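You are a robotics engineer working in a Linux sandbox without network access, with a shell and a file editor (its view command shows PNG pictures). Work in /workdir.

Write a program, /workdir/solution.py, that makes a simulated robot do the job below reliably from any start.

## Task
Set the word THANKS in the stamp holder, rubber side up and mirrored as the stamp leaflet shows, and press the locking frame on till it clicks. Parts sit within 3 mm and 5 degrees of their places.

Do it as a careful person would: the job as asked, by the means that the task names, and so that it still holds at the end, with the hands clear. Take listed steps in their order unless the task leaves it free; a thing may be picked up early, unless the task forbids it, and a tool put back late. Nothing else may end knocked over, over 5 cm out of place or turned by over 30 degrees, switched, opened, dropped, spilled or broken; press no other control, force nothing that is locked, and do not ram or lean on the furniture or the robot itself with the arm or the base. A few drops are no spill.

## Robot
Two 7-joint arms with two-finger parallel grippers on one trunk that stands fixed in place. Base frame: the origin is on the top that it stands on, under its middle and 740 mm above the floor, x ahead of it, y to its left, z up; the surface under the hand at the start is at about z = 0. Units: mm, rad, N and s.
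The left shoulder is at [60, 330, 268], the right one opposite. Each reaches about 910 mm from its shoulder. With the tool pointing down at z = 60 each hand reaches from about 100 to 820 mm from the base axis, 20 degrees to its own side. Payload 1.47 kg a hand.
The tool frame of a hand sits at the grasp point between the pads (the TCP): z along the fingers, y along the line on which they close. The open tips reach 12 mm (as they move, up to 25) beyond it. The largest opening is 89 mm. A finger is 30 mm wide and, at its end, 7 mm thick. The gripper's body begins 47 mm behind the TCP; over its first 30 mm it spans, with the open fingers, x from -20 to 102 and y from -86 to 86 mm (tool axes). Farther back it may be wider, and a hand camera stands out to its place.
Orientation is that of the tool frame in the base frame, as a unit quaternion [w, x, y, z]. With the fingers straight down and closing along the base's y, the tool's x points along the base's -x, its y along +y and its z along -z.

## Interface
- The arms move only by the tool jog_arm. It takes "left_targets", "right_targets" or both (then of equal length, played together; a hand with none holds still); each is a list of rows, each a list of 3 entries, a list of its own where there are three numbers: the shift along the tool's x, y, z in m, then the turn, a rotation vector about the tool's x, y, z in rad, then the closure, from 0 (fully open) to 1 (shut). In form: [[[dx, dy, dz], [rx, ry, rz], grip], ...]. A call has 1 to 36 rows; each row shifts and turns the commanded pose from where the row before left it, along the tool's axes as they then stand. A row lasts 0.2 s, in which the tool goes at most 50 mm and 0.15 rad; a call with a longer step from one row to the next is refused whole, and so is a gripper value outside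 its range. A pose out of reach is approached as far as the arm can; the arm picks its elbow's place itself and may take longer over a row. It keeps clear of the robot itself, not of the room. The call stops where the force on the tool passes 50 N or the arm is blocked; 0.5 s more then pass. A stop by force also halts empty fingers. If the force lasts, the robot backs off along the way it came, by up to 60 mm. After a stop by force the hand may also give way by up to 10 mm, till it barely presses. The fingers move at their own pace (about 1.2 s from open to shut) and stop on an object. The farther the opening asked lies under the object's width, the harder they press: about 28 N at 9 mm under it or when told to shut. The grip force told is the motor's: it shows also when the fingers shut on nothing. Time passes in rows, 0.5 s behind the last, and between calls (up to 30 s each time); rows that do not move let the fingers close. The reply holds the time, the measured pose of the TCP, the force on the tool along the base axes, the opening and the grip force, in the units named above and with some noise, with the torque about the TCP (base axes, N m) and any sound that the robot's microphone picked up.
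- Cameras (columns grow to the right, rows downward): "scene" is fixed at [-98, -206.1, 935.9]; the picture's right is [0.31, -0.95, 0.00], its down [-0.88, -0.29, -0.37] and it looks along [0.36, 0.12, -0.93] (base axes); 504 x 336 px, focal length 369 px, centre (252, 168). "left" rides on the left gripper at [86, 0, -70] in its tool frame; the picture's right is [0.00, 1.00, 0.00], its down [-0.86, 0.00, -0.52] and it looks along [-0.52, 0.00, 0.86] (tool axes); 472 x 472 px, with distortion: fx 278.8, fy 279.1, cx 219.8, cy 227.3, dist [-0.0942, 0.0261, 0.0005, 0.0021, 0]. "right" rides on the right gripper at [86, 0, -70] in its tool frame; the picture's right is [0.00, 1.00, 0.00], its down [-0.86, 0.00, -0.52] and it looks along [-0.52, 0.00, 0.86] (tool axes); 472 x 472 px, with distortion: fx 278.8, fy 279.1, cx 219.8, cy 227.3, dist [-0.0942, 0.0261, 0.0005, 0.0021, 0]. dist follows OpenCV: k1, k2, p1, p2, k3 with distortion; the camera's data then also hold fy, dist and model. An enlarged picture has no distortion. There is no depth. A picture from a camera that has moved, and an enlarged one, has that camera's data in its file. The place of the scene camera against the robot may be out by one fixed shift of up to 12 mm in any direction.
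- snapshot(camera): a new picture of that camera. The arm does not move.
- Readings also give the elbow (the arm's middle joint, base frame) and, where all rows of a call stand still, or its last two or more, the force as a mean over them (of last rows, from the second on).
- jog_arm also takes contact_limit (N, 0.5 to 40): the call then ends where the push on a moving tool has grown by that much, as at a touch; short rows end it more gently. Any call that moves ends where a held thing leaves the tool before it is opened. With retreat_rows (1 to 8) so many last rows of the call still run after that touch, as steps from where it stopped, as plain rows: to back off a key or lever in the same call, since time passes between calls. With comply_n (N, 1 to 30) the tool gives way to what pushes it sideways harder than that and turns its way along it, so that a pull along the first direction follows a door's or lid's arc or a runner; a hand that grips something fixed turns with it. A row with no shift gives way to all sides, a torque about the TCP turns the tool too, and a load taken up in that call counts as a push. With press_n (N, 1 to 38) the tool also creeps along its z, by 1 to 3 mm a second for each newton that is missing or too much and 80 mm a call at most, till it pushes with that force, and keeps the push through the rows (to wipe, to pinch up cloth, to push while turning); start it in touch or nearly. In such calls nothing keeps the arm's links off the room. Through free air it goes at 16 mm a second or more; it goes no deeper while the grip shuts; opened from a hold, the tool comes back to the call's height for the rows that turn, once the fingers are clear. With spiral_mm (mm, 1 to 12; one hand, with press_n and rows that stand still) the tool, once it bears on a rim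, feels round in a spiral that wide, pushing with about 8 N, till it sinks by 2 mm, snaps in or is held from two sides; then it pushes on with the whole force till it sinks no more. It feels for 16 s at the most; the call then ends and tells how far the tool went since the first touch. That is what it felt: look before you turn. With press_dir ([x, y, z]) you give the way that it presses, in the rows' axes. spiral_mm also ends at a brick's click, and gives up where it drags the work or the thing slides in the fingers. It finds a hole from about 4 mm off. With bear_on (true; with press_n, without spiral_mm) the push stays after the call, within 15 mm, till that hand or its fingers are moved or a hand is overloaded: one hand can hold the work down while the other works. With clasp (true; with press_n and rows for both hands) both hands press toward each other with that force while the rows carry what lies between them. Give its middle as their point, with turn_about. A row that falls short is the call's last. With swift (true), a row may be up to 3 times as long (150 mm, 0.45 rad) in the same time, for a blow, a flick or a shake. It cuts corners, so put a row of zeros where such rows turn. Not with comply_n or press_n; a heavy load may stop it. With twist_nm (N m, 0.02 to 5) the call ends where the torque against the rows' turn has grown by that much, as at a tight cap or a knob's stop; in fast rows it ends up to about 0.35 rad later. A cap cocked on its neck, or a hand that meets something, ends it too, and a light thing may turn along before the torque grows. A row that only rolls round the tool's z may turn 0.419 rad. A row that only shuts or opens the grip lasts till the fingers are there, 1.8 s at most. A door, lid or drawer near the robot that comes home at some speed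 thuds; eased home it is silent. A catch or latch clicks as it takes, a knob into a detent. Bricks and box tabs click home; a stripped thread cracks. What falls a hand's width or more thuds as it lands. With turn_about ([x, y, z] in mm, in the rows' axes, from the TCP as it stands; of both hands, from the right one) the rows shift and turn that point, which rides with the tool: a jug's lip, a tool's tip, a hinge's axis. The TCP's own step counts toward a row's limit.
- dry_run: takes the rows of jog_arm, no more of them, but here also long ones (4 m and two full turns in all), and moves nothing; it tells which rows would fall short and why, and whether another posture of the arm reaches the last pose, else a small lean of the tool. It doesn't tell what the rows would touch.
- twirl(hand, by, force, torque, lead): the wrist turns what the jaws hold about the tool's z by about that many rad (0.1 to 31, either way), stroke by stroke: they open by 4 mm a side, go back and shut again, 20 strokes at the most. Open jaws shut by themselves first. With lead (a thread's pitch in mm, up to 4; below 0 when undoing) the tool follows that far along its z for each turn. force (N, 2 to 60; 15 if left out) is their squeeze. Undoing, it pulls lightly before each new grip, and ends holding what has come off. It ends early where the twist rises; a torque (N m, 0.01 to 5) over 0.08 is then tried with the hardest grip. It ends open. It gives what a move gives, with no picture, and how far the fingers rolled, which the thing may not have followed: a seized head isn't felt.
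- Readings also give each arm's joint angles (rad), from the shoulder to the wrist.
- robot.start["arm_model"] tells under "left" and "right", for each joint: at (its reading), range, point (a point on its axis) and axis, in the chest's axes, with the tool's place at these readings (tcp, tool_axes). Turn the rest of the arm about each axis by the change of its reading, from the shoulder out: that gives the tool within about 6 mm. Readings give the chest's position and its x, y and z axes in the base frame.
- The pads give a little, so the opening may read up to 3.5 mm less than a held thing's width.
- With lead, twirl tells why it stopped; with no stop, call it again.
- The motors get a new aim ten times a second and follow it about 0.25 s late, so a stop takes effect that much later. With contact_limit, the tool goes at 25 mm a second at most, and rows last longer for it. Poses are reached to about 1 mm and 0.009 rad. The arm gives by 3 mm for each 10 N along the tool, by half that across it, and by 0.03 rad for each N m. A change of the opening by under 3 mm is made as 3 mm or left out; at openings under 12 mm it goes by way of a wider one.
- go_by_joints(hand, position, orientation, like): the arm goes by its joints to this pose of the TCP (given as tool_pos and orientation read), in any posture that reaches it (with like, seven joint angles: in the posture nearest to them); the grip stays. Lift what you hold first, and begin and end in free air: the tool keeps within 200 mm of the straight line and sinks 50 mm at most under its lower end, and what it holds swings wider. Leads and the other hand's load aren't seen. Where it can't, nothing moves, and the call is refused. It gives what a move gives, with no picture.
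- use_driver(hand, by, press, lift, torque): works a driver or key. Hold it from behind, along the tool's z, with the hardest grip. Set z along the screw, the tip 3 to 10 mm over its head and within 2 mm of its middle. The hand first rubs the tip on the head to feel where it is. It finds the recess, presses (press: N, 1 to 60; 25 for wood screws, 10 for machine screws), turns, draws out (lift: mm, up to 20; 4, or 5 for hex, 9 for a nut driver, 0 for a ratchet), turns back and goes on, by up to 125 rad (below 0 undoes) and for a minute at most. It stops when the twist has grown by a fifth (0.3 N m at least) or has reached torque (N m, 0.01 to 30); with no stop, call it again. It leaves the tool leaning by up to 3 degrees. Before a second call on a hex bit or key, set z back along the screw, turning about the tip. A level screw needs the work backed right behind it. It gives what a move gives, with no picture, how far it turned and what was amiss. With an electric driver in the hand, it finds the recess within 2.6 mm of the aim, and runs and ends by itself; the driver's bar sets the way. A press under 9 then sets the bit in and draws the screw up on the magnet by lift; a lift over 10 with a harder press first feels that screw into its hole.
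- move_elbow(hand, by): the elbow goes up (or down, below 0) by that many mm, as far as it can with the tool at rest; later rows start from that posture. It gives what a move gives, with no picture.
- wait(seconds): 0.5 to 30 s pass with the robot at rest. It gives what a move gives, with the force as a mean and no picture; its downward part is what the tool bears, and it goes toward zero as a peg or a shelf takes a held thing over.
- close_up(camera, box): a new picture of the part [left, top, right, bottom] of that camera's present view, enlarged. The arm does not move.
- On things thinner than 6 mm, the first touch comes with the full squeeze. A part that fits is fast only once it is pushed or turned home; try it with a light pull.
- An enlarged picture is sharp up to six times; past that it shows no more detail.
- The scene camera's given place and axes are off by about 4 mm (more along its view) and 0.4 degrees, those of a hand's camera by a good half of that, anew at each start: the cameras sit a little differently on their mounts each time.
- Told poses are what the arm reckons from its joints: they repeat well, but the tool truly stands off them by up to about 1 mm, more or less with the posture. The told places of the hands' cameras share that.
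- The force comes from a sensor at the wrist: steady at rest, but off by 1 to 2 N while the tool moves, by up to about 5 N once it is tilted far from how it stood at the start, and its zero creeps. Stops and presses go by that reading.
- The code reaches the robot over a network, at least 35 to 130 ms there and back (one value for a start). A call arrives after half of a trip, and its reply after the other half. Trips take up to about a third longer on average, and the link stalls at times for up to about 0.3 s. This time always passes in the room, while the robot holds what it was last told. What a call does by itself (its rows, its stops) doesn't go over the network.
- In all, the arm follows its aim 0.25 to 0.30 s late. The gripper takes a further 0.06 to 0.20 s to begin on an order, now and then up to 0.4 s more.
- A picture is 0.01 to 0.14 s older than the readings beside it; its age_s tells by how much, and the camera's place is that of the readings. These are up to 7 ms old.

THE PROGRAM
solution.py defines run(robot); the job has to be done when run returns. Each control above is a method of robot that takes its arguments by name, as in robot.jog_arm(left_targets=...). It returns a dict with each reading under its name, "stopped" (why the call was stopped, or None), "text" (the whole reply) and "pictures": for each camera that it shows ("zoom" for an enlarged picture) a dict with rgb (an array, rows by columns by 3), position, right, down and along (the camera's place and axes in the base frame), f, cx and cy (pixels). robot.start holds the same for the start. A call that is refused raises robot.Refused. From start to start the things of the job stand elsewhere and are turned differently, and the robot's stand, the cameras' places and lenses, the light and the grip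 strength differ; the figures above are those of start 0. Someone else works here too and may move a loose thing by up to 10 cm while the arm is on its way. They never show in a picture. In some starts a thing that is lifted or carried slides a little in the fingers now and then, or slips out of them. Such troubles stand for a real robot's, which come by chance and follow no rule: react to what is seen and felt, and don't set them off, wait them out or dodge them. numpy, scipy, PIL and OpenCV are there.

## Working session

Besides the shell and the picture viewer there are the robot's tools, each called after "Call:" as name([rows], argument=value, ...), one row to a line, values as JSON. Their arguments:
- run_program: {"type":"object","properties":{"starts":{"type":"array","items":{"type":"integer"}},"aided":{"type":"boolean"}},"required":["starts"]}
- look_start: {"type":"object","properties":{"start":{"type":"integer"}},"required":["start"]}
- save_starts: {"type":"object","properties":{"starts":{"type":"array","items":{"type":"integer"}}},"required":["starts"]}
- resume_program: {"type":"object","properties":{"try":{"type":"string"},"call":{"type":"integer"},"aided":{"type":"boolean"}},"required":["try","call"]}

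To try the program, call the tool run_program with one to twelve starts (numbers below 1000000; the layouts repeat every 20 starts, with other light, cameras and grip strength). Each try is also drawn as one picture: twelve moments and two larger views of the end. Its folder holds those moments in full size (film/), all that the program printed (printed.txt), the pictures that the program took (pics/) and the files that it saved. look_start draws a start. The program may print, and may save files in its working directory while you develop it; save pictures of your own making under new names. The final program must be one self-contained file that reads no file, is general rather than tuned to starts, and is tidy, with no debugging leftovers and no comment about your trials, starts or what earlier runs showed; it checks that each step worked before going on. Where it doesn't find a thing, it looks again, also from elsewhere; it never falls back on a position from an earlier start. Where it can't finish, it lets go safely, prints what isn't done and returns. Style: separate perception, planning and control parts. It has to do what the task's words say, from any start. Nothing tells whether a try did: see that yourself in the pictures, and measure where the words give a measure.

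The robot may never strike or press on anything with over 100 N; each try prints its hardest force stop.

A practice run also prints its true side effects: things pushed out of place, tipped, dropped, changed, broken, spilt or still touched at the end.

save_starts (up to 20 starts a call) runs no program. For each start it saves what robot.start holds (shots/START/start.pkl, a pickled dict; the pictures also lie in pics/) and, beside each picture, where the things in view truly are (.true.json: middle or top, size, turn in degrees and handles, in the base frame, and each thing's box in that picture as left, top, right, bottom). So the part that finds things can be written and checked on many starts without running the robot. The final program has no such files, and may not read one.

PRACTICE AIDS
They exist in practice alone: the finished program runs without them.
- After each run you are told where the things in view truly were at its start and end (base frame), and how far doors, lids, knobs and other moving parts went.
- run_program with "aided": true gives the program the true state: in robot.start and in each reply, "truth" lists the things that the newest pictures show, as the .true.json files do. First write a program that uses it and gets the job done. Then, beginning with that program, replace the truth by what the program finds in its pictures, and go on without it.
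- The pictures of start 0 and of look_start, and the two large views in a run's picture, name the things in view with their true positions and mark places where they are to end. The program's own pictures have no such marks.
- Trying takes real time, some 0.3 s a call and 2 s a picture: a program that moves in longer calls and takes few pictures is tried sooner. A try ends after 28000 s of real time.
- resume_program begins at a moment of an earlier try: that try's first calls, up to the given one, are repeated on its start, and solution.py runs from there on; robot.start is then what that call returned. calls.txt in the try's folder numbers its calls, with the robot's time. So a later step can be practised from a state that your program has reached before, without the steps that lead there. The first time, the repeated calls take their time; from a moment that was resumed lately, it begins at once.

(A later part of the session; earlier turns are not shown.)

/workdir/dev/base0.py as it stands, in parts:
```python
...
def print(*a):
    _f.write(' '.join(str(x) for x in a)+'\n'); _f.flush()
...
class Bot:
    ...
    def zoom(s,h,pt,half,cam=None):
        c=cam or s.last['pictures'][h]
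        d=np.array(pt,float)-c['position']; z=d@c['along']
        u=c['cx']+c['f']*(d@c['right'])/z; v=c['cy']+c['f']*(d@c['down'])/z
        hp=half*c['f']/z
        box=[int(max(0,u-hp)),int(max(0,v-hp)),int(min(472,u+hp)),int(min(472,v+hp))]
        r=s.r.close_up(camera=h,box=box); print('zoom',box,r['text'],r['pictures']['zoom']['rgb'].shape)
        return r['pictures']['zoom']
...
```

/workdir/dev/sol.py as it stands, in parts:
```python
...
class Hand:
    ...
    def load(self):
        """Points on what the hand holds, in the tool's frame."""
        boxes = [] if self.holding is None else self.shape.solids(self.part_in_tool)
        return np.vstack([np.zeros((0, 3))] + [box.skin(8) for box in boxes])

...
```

View /workdir/runs/066_start407/film.png

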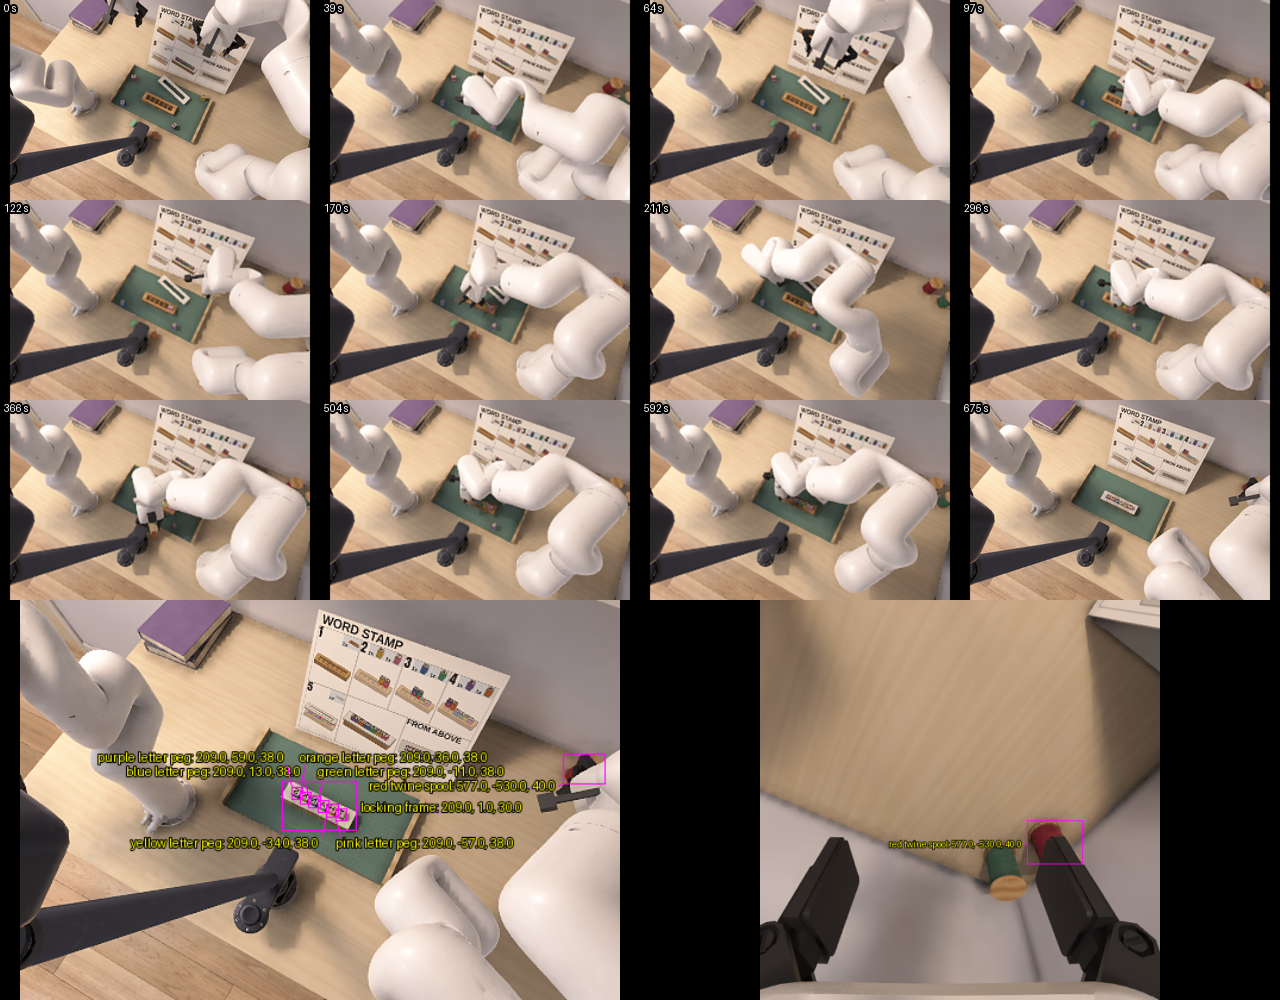

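Call:
run_program(starts=[410,411,412,413,414,415,416,417,418,419])

```text
start 410: the program ran to its end; ended at 478 s after 448 calls; force stops 0; side effects: none; picture: runs/067_start410/film.png
truly, at the start (base frame, mm): pink letter peg middle [235.0, -5.0, 28.0], turned 140.0 degrees; yellow letter peg middle [393.0, -285.0, 18.0], turned 79.0 degrees; green letter peg middle [258.0, -245.0, 28.0], turned 95.0 degrees; blue letter peg middle [235.0, 134.0, 28.0], turned -38.0 degrees; orange letter peg middle [237.0, 80.0, 28.0], turned -68.0 degrees; purple letter peg middle [251.0, -117.0, 28.0], turned 18.0 degrees; locking frame middle [395.0, -50.0, 18.0], turned -88.0 degrees; stamp leaflet middle [579.0, -112.0, 133.0], turned -86.0 degrees; stamp holder middle [309.0, -50.0, 21.0], turned -90.0 degrees; stamp project board middle [327.0, -50.0, 14.0], turned -90.0 degrees
truly, at the end (base frame, mm): pink letter peg middle [310.0, -107.0, 38.0], turned -90.0 degrees; yellow letter peg middle [310.0, -84.0, 38.0], turned -90.0 degrees; green letter peg middle [310.0, -61.0, 38.0], turned -90.0 degrees; blue letter peg middle [310.0, -37.0, 38.0], turned 90.0 degrees; orange letter peg middle [310.0, -14.0, 38.0], turned -89.0 degrees; purple letter peg middle [310.0, 9.0, 38.0], turned 90.0 degrees; locking frame middle [310.0, -49.0, 30.0], turned -90.0 degrees; red twine spool middle [677.0, -580.0, 40.0], turned 90.0 degrees; stamp leaflet middle [579.0, -112.0, 133.0], turned -86.0 degrees
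The word is set and the frame has clicked on.

start 411: the program ran to its end; ended at 1107 s after 981 calls; force stops 0; side effects: none; picture: runs/067_start411/film.png
truly, at the start (base frame, mm): pink letter peg middle [206.0, 192.0, 28.0], turned 14.0 degrees; yellow letter peg middle [288.0, -112.0, 28.0], turned -58.0 degrees; green letter peg middle [73.0, 144.0, 11.0], turned -37.0 degrees; blue letter peg middle [263.0, 174.0, 28.0], turned 105.0 degrees; orange letter peg middle [60.0, 102.0, 11.0], turned 117.0 degrees; purple letter peg middle [77.0, -5.0, 10.0], turned -163.0 degrees; locking frame middle [295.0, 50.0, 18.0], turned -88.0 degrees; stamp leaflet middle [475.0, 34.0, 133.0], turned -87.0 degrees; stamp holder middle [209.0, 50.0, 21.0], turned -90.0 degrees; stamp project board middle [227.0, 50.0, 14.0], turned -90.0 degrees; purple scrapbook album middle [517.0, 625.0, 48.0], turned -95.0 degrees; grey scrapbook album middle [517.0, 625.0, 16.0], turned -87.0 degrees
truly, at the end (base frame, mm): pink letter peg middle [210.0, -5.0, 38.0], turned -90.0 degrees; yellow letter peg middle [209.0, 18.0, 38.0], turned -90.0 degrees; green letter peg middle [210.0, 41.0, 38.0], turned -90.0 degrees; blue letter peg middle [210.0, 64.0, 38.0], turned 90.0 degrees; orange letter peg middle [210.0, 87.0, 38.0], turned -90.0 degrees; purple letter peg middle [209.0, 110.0, 38.0], turned -90.0 degrees; locking frame middle [209.0, 52.0, 30.0], turned -90.0 degrees; red twine spool middle [577.0, -480.0, 40.0], turned 90.0 degrees
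Looking again: the fingers shut to 0.0 mm
Looking again: the right arm was stopped on its way: stopped in row 1 (right hand): the held thing left the tool; the commanded pose is now the measured one
The word is set and the frame has clicked on.

start 412: the program ran to its end; ended at 446 s after 471 calls; force stops 0; side effects: none; picture: runs/067_start412/film.png
truly, at the start (base frame, mm): pink letter peg middle [234.0, 25.0, 28.0], turned 75.0 degrees; yellow letter peg middle [408.0, -131.0, 28.0], turned 153.0 degrees; green letter peg middle [253.0, -132.0, 28.0], turned -26.0 degrees; blue letter peg middle [312.0, -98.0, 28.0], turned -23.0 degrees; orange letter peg middle [229.0, 119.0, 28.0], turned 133.0 degrees; purple letter peg middle [250.0, -20.0, 28.0], turned 45.0 degrees; locking frame middle [388.0, 8.0, 18.0], turned 104.0 degrees; stamp leaflet middle [574.0, 151.0, 133.0], turned -86.0 degrees; stamp holder middle [309.0, 50.0, 21.0], turned -90.0 degrees; stamp project board middle [327.0, 50.0, 14.0], turned -90.0 degrees
truly, at the end (base frame, mm): pink letter peg middle [310.0, -6.0, 38.0], turned -90.0 degrees; yellow letter peg middle [310.0, 17.0, 38.0], turned -90.0 degrees; green letter peg middle [310.0, 40.0, 38.0], turned -90.0 degrees; blue letter peg middle [310.0, 63.0, 38.0], turned 90.0 degrees; orange letter peg middle [310.0, 86.0, 38.0], turned -90.0 degrees; purple letter peg middle [310.0, 110.0, 38.0], turned 90.0 degrees; locking frame middle [310.0, 52.0, 30.0], turned 90.0 degrees; red twine spool middle [677.0, -480.0, 40.0], turned 90.0 degrees
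Looking again: the S is no longer where it was
The word is set and the frame has clicked on.

start 413: the program ran to its end; ended at 492 s after 494 calls; force stops 0; side effects: none; picture: runs/067_start413/film.png
truly, at the start (base frame, mm): pink letter peg middle [248.0, 244.0, 28.0], turned 177.0 degrees; yellow letter peg middle [437.0, -126.0, 28.0], turned 102.0 degrees; green letter peg middle [165.0, -38.0, 10.0], turned 57.0 degrees; blue letter peg middle [250.0, 70.0, 28.0], turned 84.0 degrees; orange letter peg middle [252.0, -31.0, 28.0], turned 164.0 degrees; purple letter peg middle [184.0, 168.0, 10.0], turned -56.0 degrees; locking frame middle [395.0, 50.0, 18.0], turned -88.0 degrees; stamp leaflet middle [585.0, 72.0, 133.0], turned -96.0 degrees; stamp project board middle [327.0, 50.0, 14.0], turned -90.0 degrees; stamp holder middle [309.0, 50.0, 21.0], turned -90.0 degrees
truly, at the end (base frame, mm): pink letter peg middle [310.0, -6.0, 38.0], turned -90.0 degrees; yellow letter peg middle [310.0, 17.0, 38.0], turned 90.0 degrees; green letter peg middle [310.0, 39.0, 38.0], turned -90.0 degrees; blue letter peg middle [310.0, 63.0, 38.0], turned 90.0 degrees; orange letter peg middle [310.0, 86.0, 38.0], turned -90.0 degrees; purple letter peg middle [310.0, 109.0, 38.0], turned -90.0 degrees; locking frame middle [310.0, 51.0, 30.0], turned -90.0 degrees; red twine spool middle [677.0, -480.0, 40.0], turned 90.0 degrees
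The word is set and the frame has clicked on.

start 414: the program ran to its end; ended at 689 s after 624 calls; force stops 0; side effects: none; picture: runs/067_start414/film.png
truly, at the start (base frame, mm): pink letter peg middle [88.0, 233.0, 10.0], turned -166.0 degrees; yellow letter peg middle [308.0, -75.0, 28.0], turned -50.0 degrees; green letter peg middle [153.0, -124.0, 28.0], turned 33.0 degrees; blue letter peg middle [196.0, 202.0, 28.0], turned -100.0 degrees; orange letter peg middle [153.0, -27.0, 28.0], turned -117.0 degrees; purple letter peg middle [78.0, -50.0, 11.0], turned -67.0 degrees; locking frame middle [295.0, 50.0, 18.0], turned -88.0 degrees; stamp leaflet middle [474.0, 61.0, 133.0], turned -88.0 degrees; stamp project board middle [227.0, 50.0, 14.0], turned -90.0 degrees; stamp holder middle [209.0, 50.0, 21.0], turned -90.0 degrees; red twine spool middle [577.0, -480.0, 40.0], turned 90.0 degrees
truly, at the end (base frame, mm): pink letter peg middle [210.0, -6.0, 38.0], turned -90.0 degrees; yellow letter peg middle [210.0, 17.0, 38.0], turned -90.0 degrees; green letter peg middle [209.0, 40.0, 38.0], turned -90.0 degrees; blue letter peg middle [209.0, 63.0, 38.0], turned -90.0 degrees; orange letter peg middle [210.0, 87.0, 38.0], turned -90.0 degrees; purple letter peg middle [210.0, 110.0, 38.0], turned -90.0 degrees; locking frame middle [210.0, 52.0, 30.0], turned -90.0 degrees; red twine spool middle [577.0, -480.0, 40.0], turned 90.0 degrees
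The word is set and the frame has clicked on.

start 415: the program ran to its end; ended at 500 s after 495 calls; force stops 0; side effects: none; picture: runs/067_start415/film.png
truly, at the start (base frame, mm): pink letter peg middle [266.0, 68.0, 28.0], turned -145.0 degrees; yellow letter peg middle [376.0, -290.0, 28.0], turned 89.0 degrees; green letter peg middle [320.0, 11.0, 28.0], turned 24.0 degrees; blue letter peg middle [167.0, -210.0, 10.0], turned -68.0 degrees; orange letter peg middle [222.0, 89.0, 28.0], turned -115.0 degrees; purple letter peg middle [253.0, -168.0, 28.0], turned 160.0 degrees; locking frame middle [395.0, -100.0, 18.0], turned -88.0 degrees; stamp holder middle [309.0, -100.0, 21.0], turned -90.0 degrees; stamp leaflet middle [580.0, -17.0, 133.0], turned -84.0 degrees; stamp project board middle [327.0, -100.0, 14.0], turned -90.0 degrees
truly, at the end (base frame, mm): pink letter peg middle [310.0, -156.0, 38.0], turned -90.0 degrees; yellow letter peg middle [310.0, -134.0, 38.0], turned 90.0 degrees; green letter peg middle [309.0, -111.0, 38.0], turned -90.0 degrees; blue letter peg middle [309.0, -87.0, 38.0], turned -90.0 degrees; orange letter peg middle [309.0, -64.0, 38.0], turned -90.0 degrees; purple letter peg middle [309.0, -41.0, 38.0], turned -90.0 degrees; locking frame middle [309.0, -99.0, 30.0], turned -90.0 degrees; stamp holder middle [309.0, -99.0, 21.0], turned -90.0 degrees; stamp project board middle [327.0, -100.0, 14.0], turned -90.0 degrees; red twine spool middle [677.0, -630.0, 40.0], turned 90.0 degrees
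The word is set and the frame has clicked on.

start 416: the program ran to its end; ended at 428 s after 458 calls; force stops 0; side effects: none; picture: runs/067_start416/film.png
truly, at the start (base frame, mm): pink letter peg middle [223.0, -55.0, 28.0], turned 93.0 degrees; yellow letter peg middle [408.0, -190.0, 28.0], turned 174.0 degrees; green letter peg middle [259.0, -19.0, 28.0], turned -4.0 degrees; blue letter peg middle [243.0, 139.0, 28.0], turned -145.0 degrees; orange letter peg middle [312.0, 108.0, 28.0], turned -81.0 degrees; purple letter peg middle [229.0, 46.0, 28.0], turned -55.0 degrees; locking frame middle [395.0, -50.0, 18.0], turned -88.0 degrees; stamp holder middle [309.0, -50.0, 21.0], turned -90.0 degrees; stamp project board middle [327.0, -50.0, 14.0], turned -90.0 degrees; stamp leaflet middle [590.0, 22.0, 133.0], turned -90.0 degrees
truly, at the end (base frame, mm): pink letter peg middle [310.0, -106.0, 38.0], turned -90.0 degrees; yellow letter peg middle [310.0, -83.0, 38.0], turned -90.0 degrees; green letter peg middle [310.0, -59.0, 38.0], turned -90.0 degrees; blue letter peg middle [310.0, -36.0, 38.0], turned -90.0 degrees; orange letter peg middle [310.0, -13.0, 38.0], turned -90.0 degrees; purple letter peg middle [310.0, 10.0, 38.0], turned -90.0 degrees; locking frame middle [310.0, -48.0, 30.0], turned -90.0 degrees; red twine spool middle [677.0, -580.0, 40.0], turned 90.0 degrees
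Looking again: the S is no longer where it was
The word is set and the frame has clicked on.

start 417: the program ran to its end; ended at 493 s after 488 calls; force stops 0; side effects: none; picture: runs/067_start417/film.png
truly, at the start (base frame, mm): pink letter peg middle [296.0, 177.0, 28.0], turned 82.0 degrees; yellow letter peg middle [392.0, -133.0, 28.0], turned 27.0 degrees; green letter peg middle [253.0, -110.0, 28.0], turned 175.0 degrees; blue letter peg middle [256.0, 111.0, 28.0], turned 153.0 degrees; orange letter peg middle [223.0, 25.0, 28.0], turned -113.0 degrees; purple letter peg middle [168.0, -129.0, 11.0], turned -83.0 degrees; locking frame middle [395.0, 50.0, 18.0], turned -88.0 degrees; stamp leaflet middle [569.0, -27.0, 133.0], turned -88.0 degrees; stamp holder middle [309.0, 50.0, 21.0], turned -90.0 degrees; stamp project board middle [327.0, 50.0, 14.0], turned -90.0 degrees
truly, at the end (base frame, mm): pink letter peg middle [309.0, -6.0, 38.0], turned -90.0 degrees; yellow letter peg middle [310.0, 17.0, 38.0], turned 89.0 degrees; green letter peg middle [309.0, 40.0, 38.0], turned -91.0 degrees; blue letter peg middle [310.0, 63.0, 38.0], turned 90.0 degrees; orange letter peg middle [310.0, 86.0, 38.0], turned -90.0 degrees; locking frame middle [310.0, 51.0, 30.0], turned -90.0 degrees; red twine spool middle [677.0, -480.0, 40.0], turned 90.0 degrees
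The word is set and the frame has clicked on.

start 418: the program ran to its end; ended at 530 s after 503 calls; force stops 0; side effects: none; picture: runs/067_start418/film.png
truly, at the start (base frame, mm): pink letter peg middle [219.0, -33.0, 28.0], turned 49.0 degrees; yellow letter peg middle [385.0, -164.0, 28.0], turned 90.0 degrees; green letter peg middle [169.0, 106.0, 10.0], turned 67.0 degrees; blue letter peg middle [246.0, 187.0, 28.0], turned -69.0 degrees; orange letter peg middle [268.0, -128.0, 28.0], turned 46.0 degrees; purple letter peg middle [335.0, -117.0, 28.0], turned -160.0 degrees; locking frame middle [401.0, 12.0, 18.0], turned -71.0 degrees; stamp leaflet middle [588.0, 42.0, 133.0], turned -84.0 degrees; stamp holder middle [309.0, 0.0, 21.0], turned -90.0 degrees; stamp project board middle [327.0, 0.0, 14.0], turned -90.0 degrees
truly, at the end (base frame, mm): pink letter peg middle [310.0, -57.0, 38.0], turned -90.0 degrees; yellow letter peg middle [310.0, -33.0, 38.0], turned 90.0 degrees; green letter peg middle [310.0, -11.0, 38.0], turned -90.0 degrees; blue letter peg middle [310.0, 12.0, 38.0], turned 90.0 degrees; orange letter peg middle [310.0, 36.0, 38.0], turned -90.0 degrees; purple letter peg middle [310.0, 59.0, 38.0], turned -90.0 degrees; locking frame middle [310.0, 1.0, 30.0], turned -90.0 degrees; red twine spool middle [677.0, -530.0, 40.0], turned 90.0 degrees
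Looking again: the part slipped out of the fingers
The word is set and the frame has clicked on.

start 419: the program ran to its end; ended at 519 s after 491 calls; force stops 0; side effects: none; picture: runs/067_start419/film.png
truly, at the start (base frame, mm): pink letter peg middle [262.0, 147.0, 28.0], turned 83.0 degrees; yellow letter peg middle [416.0, -192.0, 28.0], turned -97.0 degrees; green letter peg middle [322.0, -139.0, 28.0], turned -87.0 degrees; blue letter peg middle [299.0, 131.0, 28.0], turned -3.0 degrees; orange letter peg middle [232.0, 75.0, 28.0], turned -164.0 degrees; purple letter peg middle [256.0, -164.0, 28.0], turned -161.0 degrees; locking frame middle [395.0, 0.0, 18.0], turned -88.0 degrees; stamp leaflet middle [584.0, 32.0, 133.0], turned -85.0 degrees; stamp holder middle [309.0, 0.0, 21.0], turned -90.0 degrees; stamp project board middle [327.0, 0.0, 14.0], turned -90.0 degrees
truly, at the end (base frame, mm): pink letter peg middle [310.0, -56.0, 38.0], turned -90.0 degrees; yellow letter peg middle [310.0, -33.0, 38.0], turned -90.0 degrees; green letter peg middle [309.0, -10.0, 38.0], turned -90.0 degrees; blue letter peg middle [309.0, 13.0, 38.0], turned 90.0 degrees; orange letter peg middle [310.0, 37.0, 38.0], turned -90.0 degrees; purple letter peg middle [310.0, 60.0, 38.0], turned -90.0 degrees; locking frame middle [310.0, 2.0, 30.0], turned -90.0 degrees; red twine spool middle [677.0, -530.0, 40.0], turned 90.0 degrees
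Looking again: the fingers shut to 0.0 mm
The word is set and the frame has clicked on.
```

```bash
cd /workdir/dev; cat > t_end.py <<'E'
import glob, cv2, numpy as np, sys
ims=[]
for d in sorted(glob.glob('/workdir/runs/06[67]_start4*')):
    fs=sorted(glob.glob(d+'/pics/*zoom.png'), key=lambda f:int(f.split('/')[-1].split('_')[0]))[-2:]
    im=np.vstack([cv2.resize(cv2.imread(f),(200,200)) for f in fs])
    cv2.putText(im,d[-3:],(3,18),0,0.6,(255,255,255),2); ims.append(im)
cv2.imwrite('a.png',np.vstack([np.hstack(ims[:10]),np.hstack(ims[10:])]))
d='/workdir/runs/067_start417'
fs=sorted(glob.glob(d+'/pics/*zoom.png'), key=lambda f:int(f.split('/')[-1].split('_')[0]))[-2:]
cv2.imwrite('b.png',np.hstack([cv2.imread(f) for f in fs]))
E
python t_end.py
```

```text
(no output)
```

View /workdir/dev/b.png

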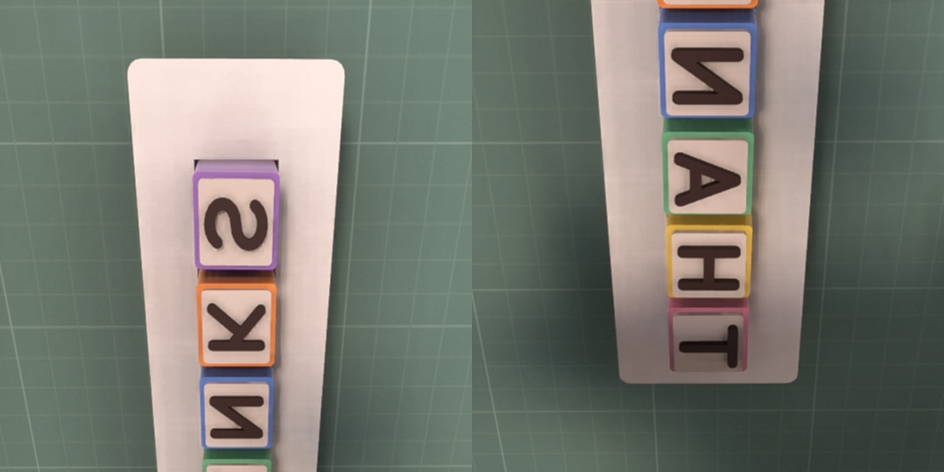

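View /workdir/dev/a.png

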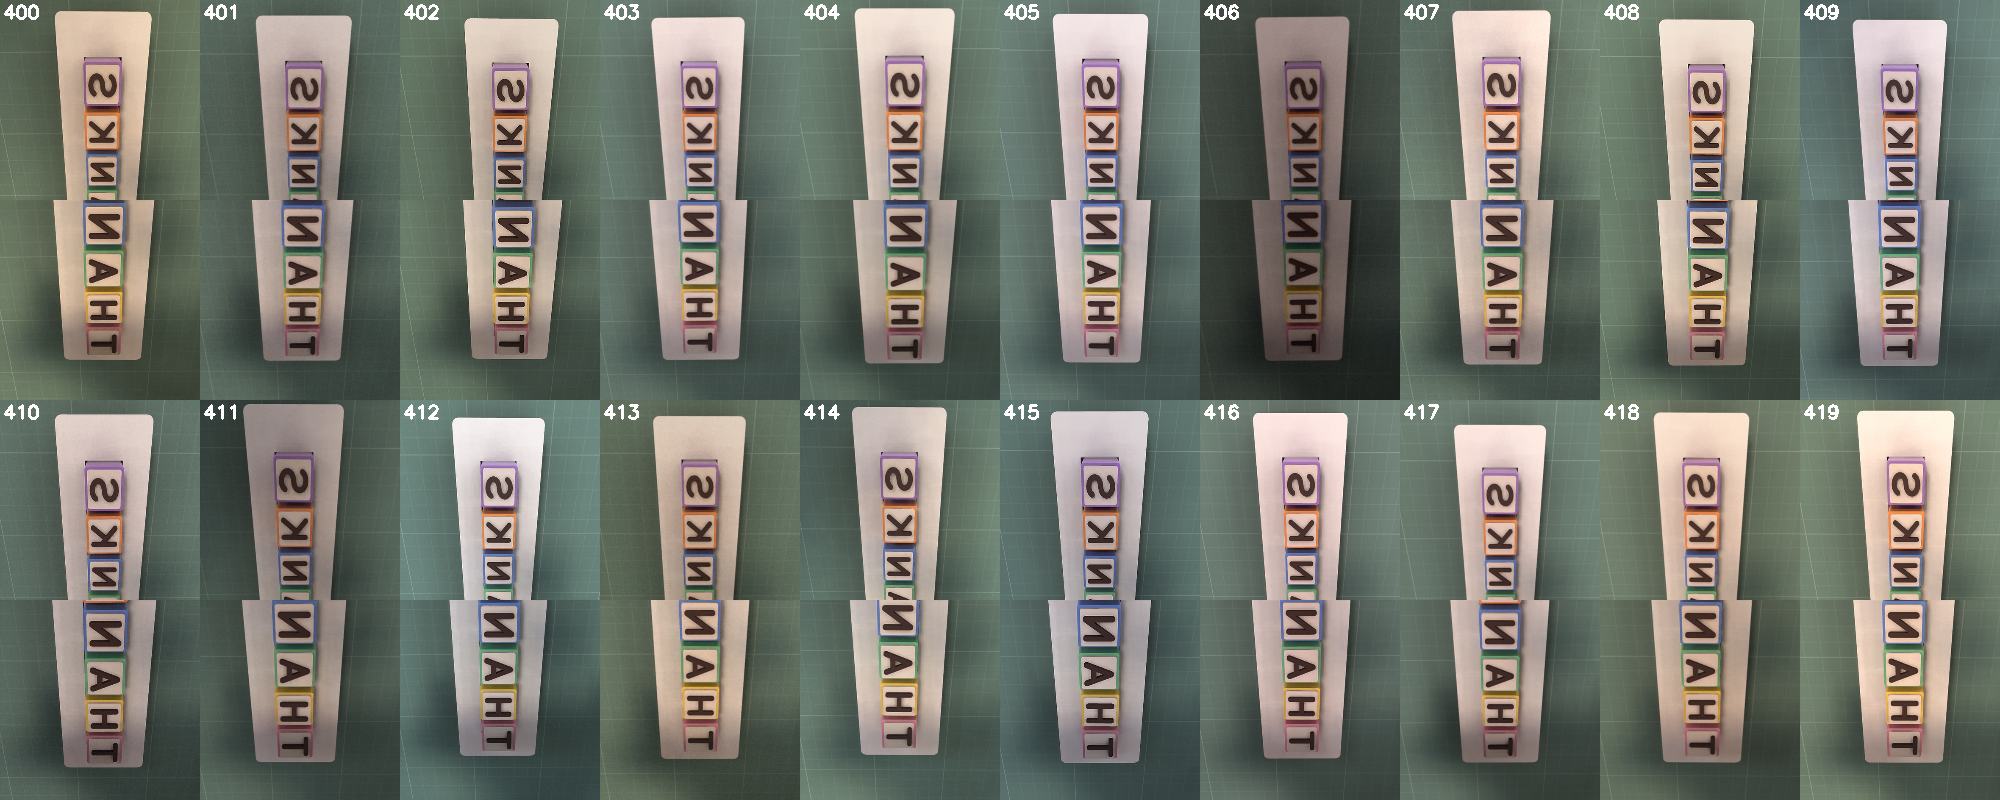

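View /workdir/runs/067_start417/film.png

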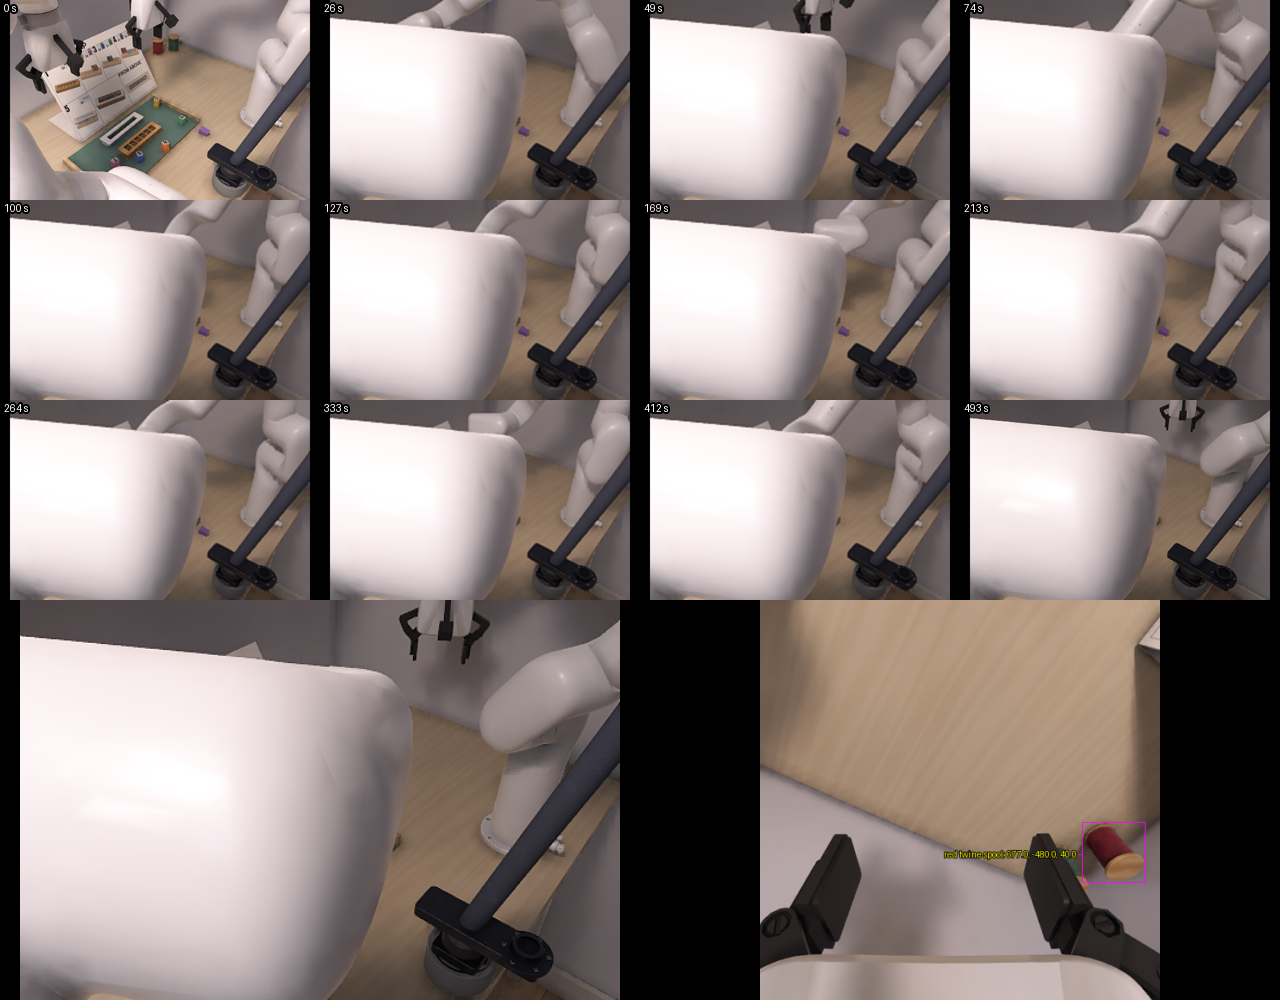

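```bash
cd /workdir/runs; head -5 066_start401/calls.txt | cut -c1-200; grep -n "jog_arm" 066_start401/calls.txt | sed -n 10,16p | cut -c1-260; ls 066_start401/pics | head -8; cat 066_start401/pics/$(ls 066_start401/pics | grep zoom.json | head -1) | head -c 600
```

```text
1 1.0 s go_by_joints
2 2.0 s go_by_joints
3 3.0 s go_by_joints
4 4.1 s go_by_joints
5 5.2 s go_by_joints
94:94 94.2 s jog_arm
95:95 95.9 s jog_arm
99:99 99.0 s jog_arm
101:101 101.4 s jog_arm
103:103 103.8 s jog_arm
105:105 106.2 s jog_arm
107:107 108.6 s jog_arm
000_left.json
000_left.png
000_right.json
000_right.png
000_scene.json
000_scene.png
021_zoom.json
021_zoom.png
{"position": [184.5, -70.4, 469.7], "right": [-0.0487, 0.993, 0.1075], "down": [0.919, 0.0023, 0.3941], "along": [0.3911, 0.118, -0.9128], "f": 254.7, "cx": 221.5, "cy": 227.4, "age_s": 0.045}
```

```bash
cd /workdir/dev; cat > t_miss.py <<'E'
import glob, cv2, numpy as np, json, sys
rows=[]
for d in sys.argv[1:]:
    fs=sorted(glob.glob('/workdir/runs/%s/pics/*zoom.json'%d), key=lambda f:int(f.split('/')[-1].split('_')[0]))
    P=[np.array(json.load(open(f))['position']) for f in fs]
    hits=[i for i in range(1,len(fs)) if P[i][2]>455 and P[i-1][2]<300]
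    surveys=[i for i in range(len(fs)) if P[i][2]>455 and (i==0 or P[i-1][2]<=455)]
    print(d, [fs[i].split('/')[-1] for i in surveys])
    for i in [h for h in hits][1:2]:
        before=max(s for s in surveys if s<i)
        ims=[cv2.resize(cv2.imread(fs[k][:-5]+'.png'),(400,400)) for k in (before,i-1,i)]
        cv2.putText(ims[0],d[-3:],(3,22),0,0.8,(255,255,255),2)
        rows.append(np.hstack(ims))
cv2.imwrite('a.png',np.vstack(rows))
E
python t_miss.py 066_start400 066_start401 067_start411 067_start419
```

```text
066_start400 ['023_zoom.json', '064_zoom.json', '391_zoom.json']
066_start401 ['021_zoom.json', '063_zoom.json', '161_zoom.json']
067_start411 ['021_zoom.json', '065_zoom.json', '222_zoom.json', '922_zoom.json']
067_start419 ['023_zoom.json', '065_zoom.json', '162_zoom.json']
```

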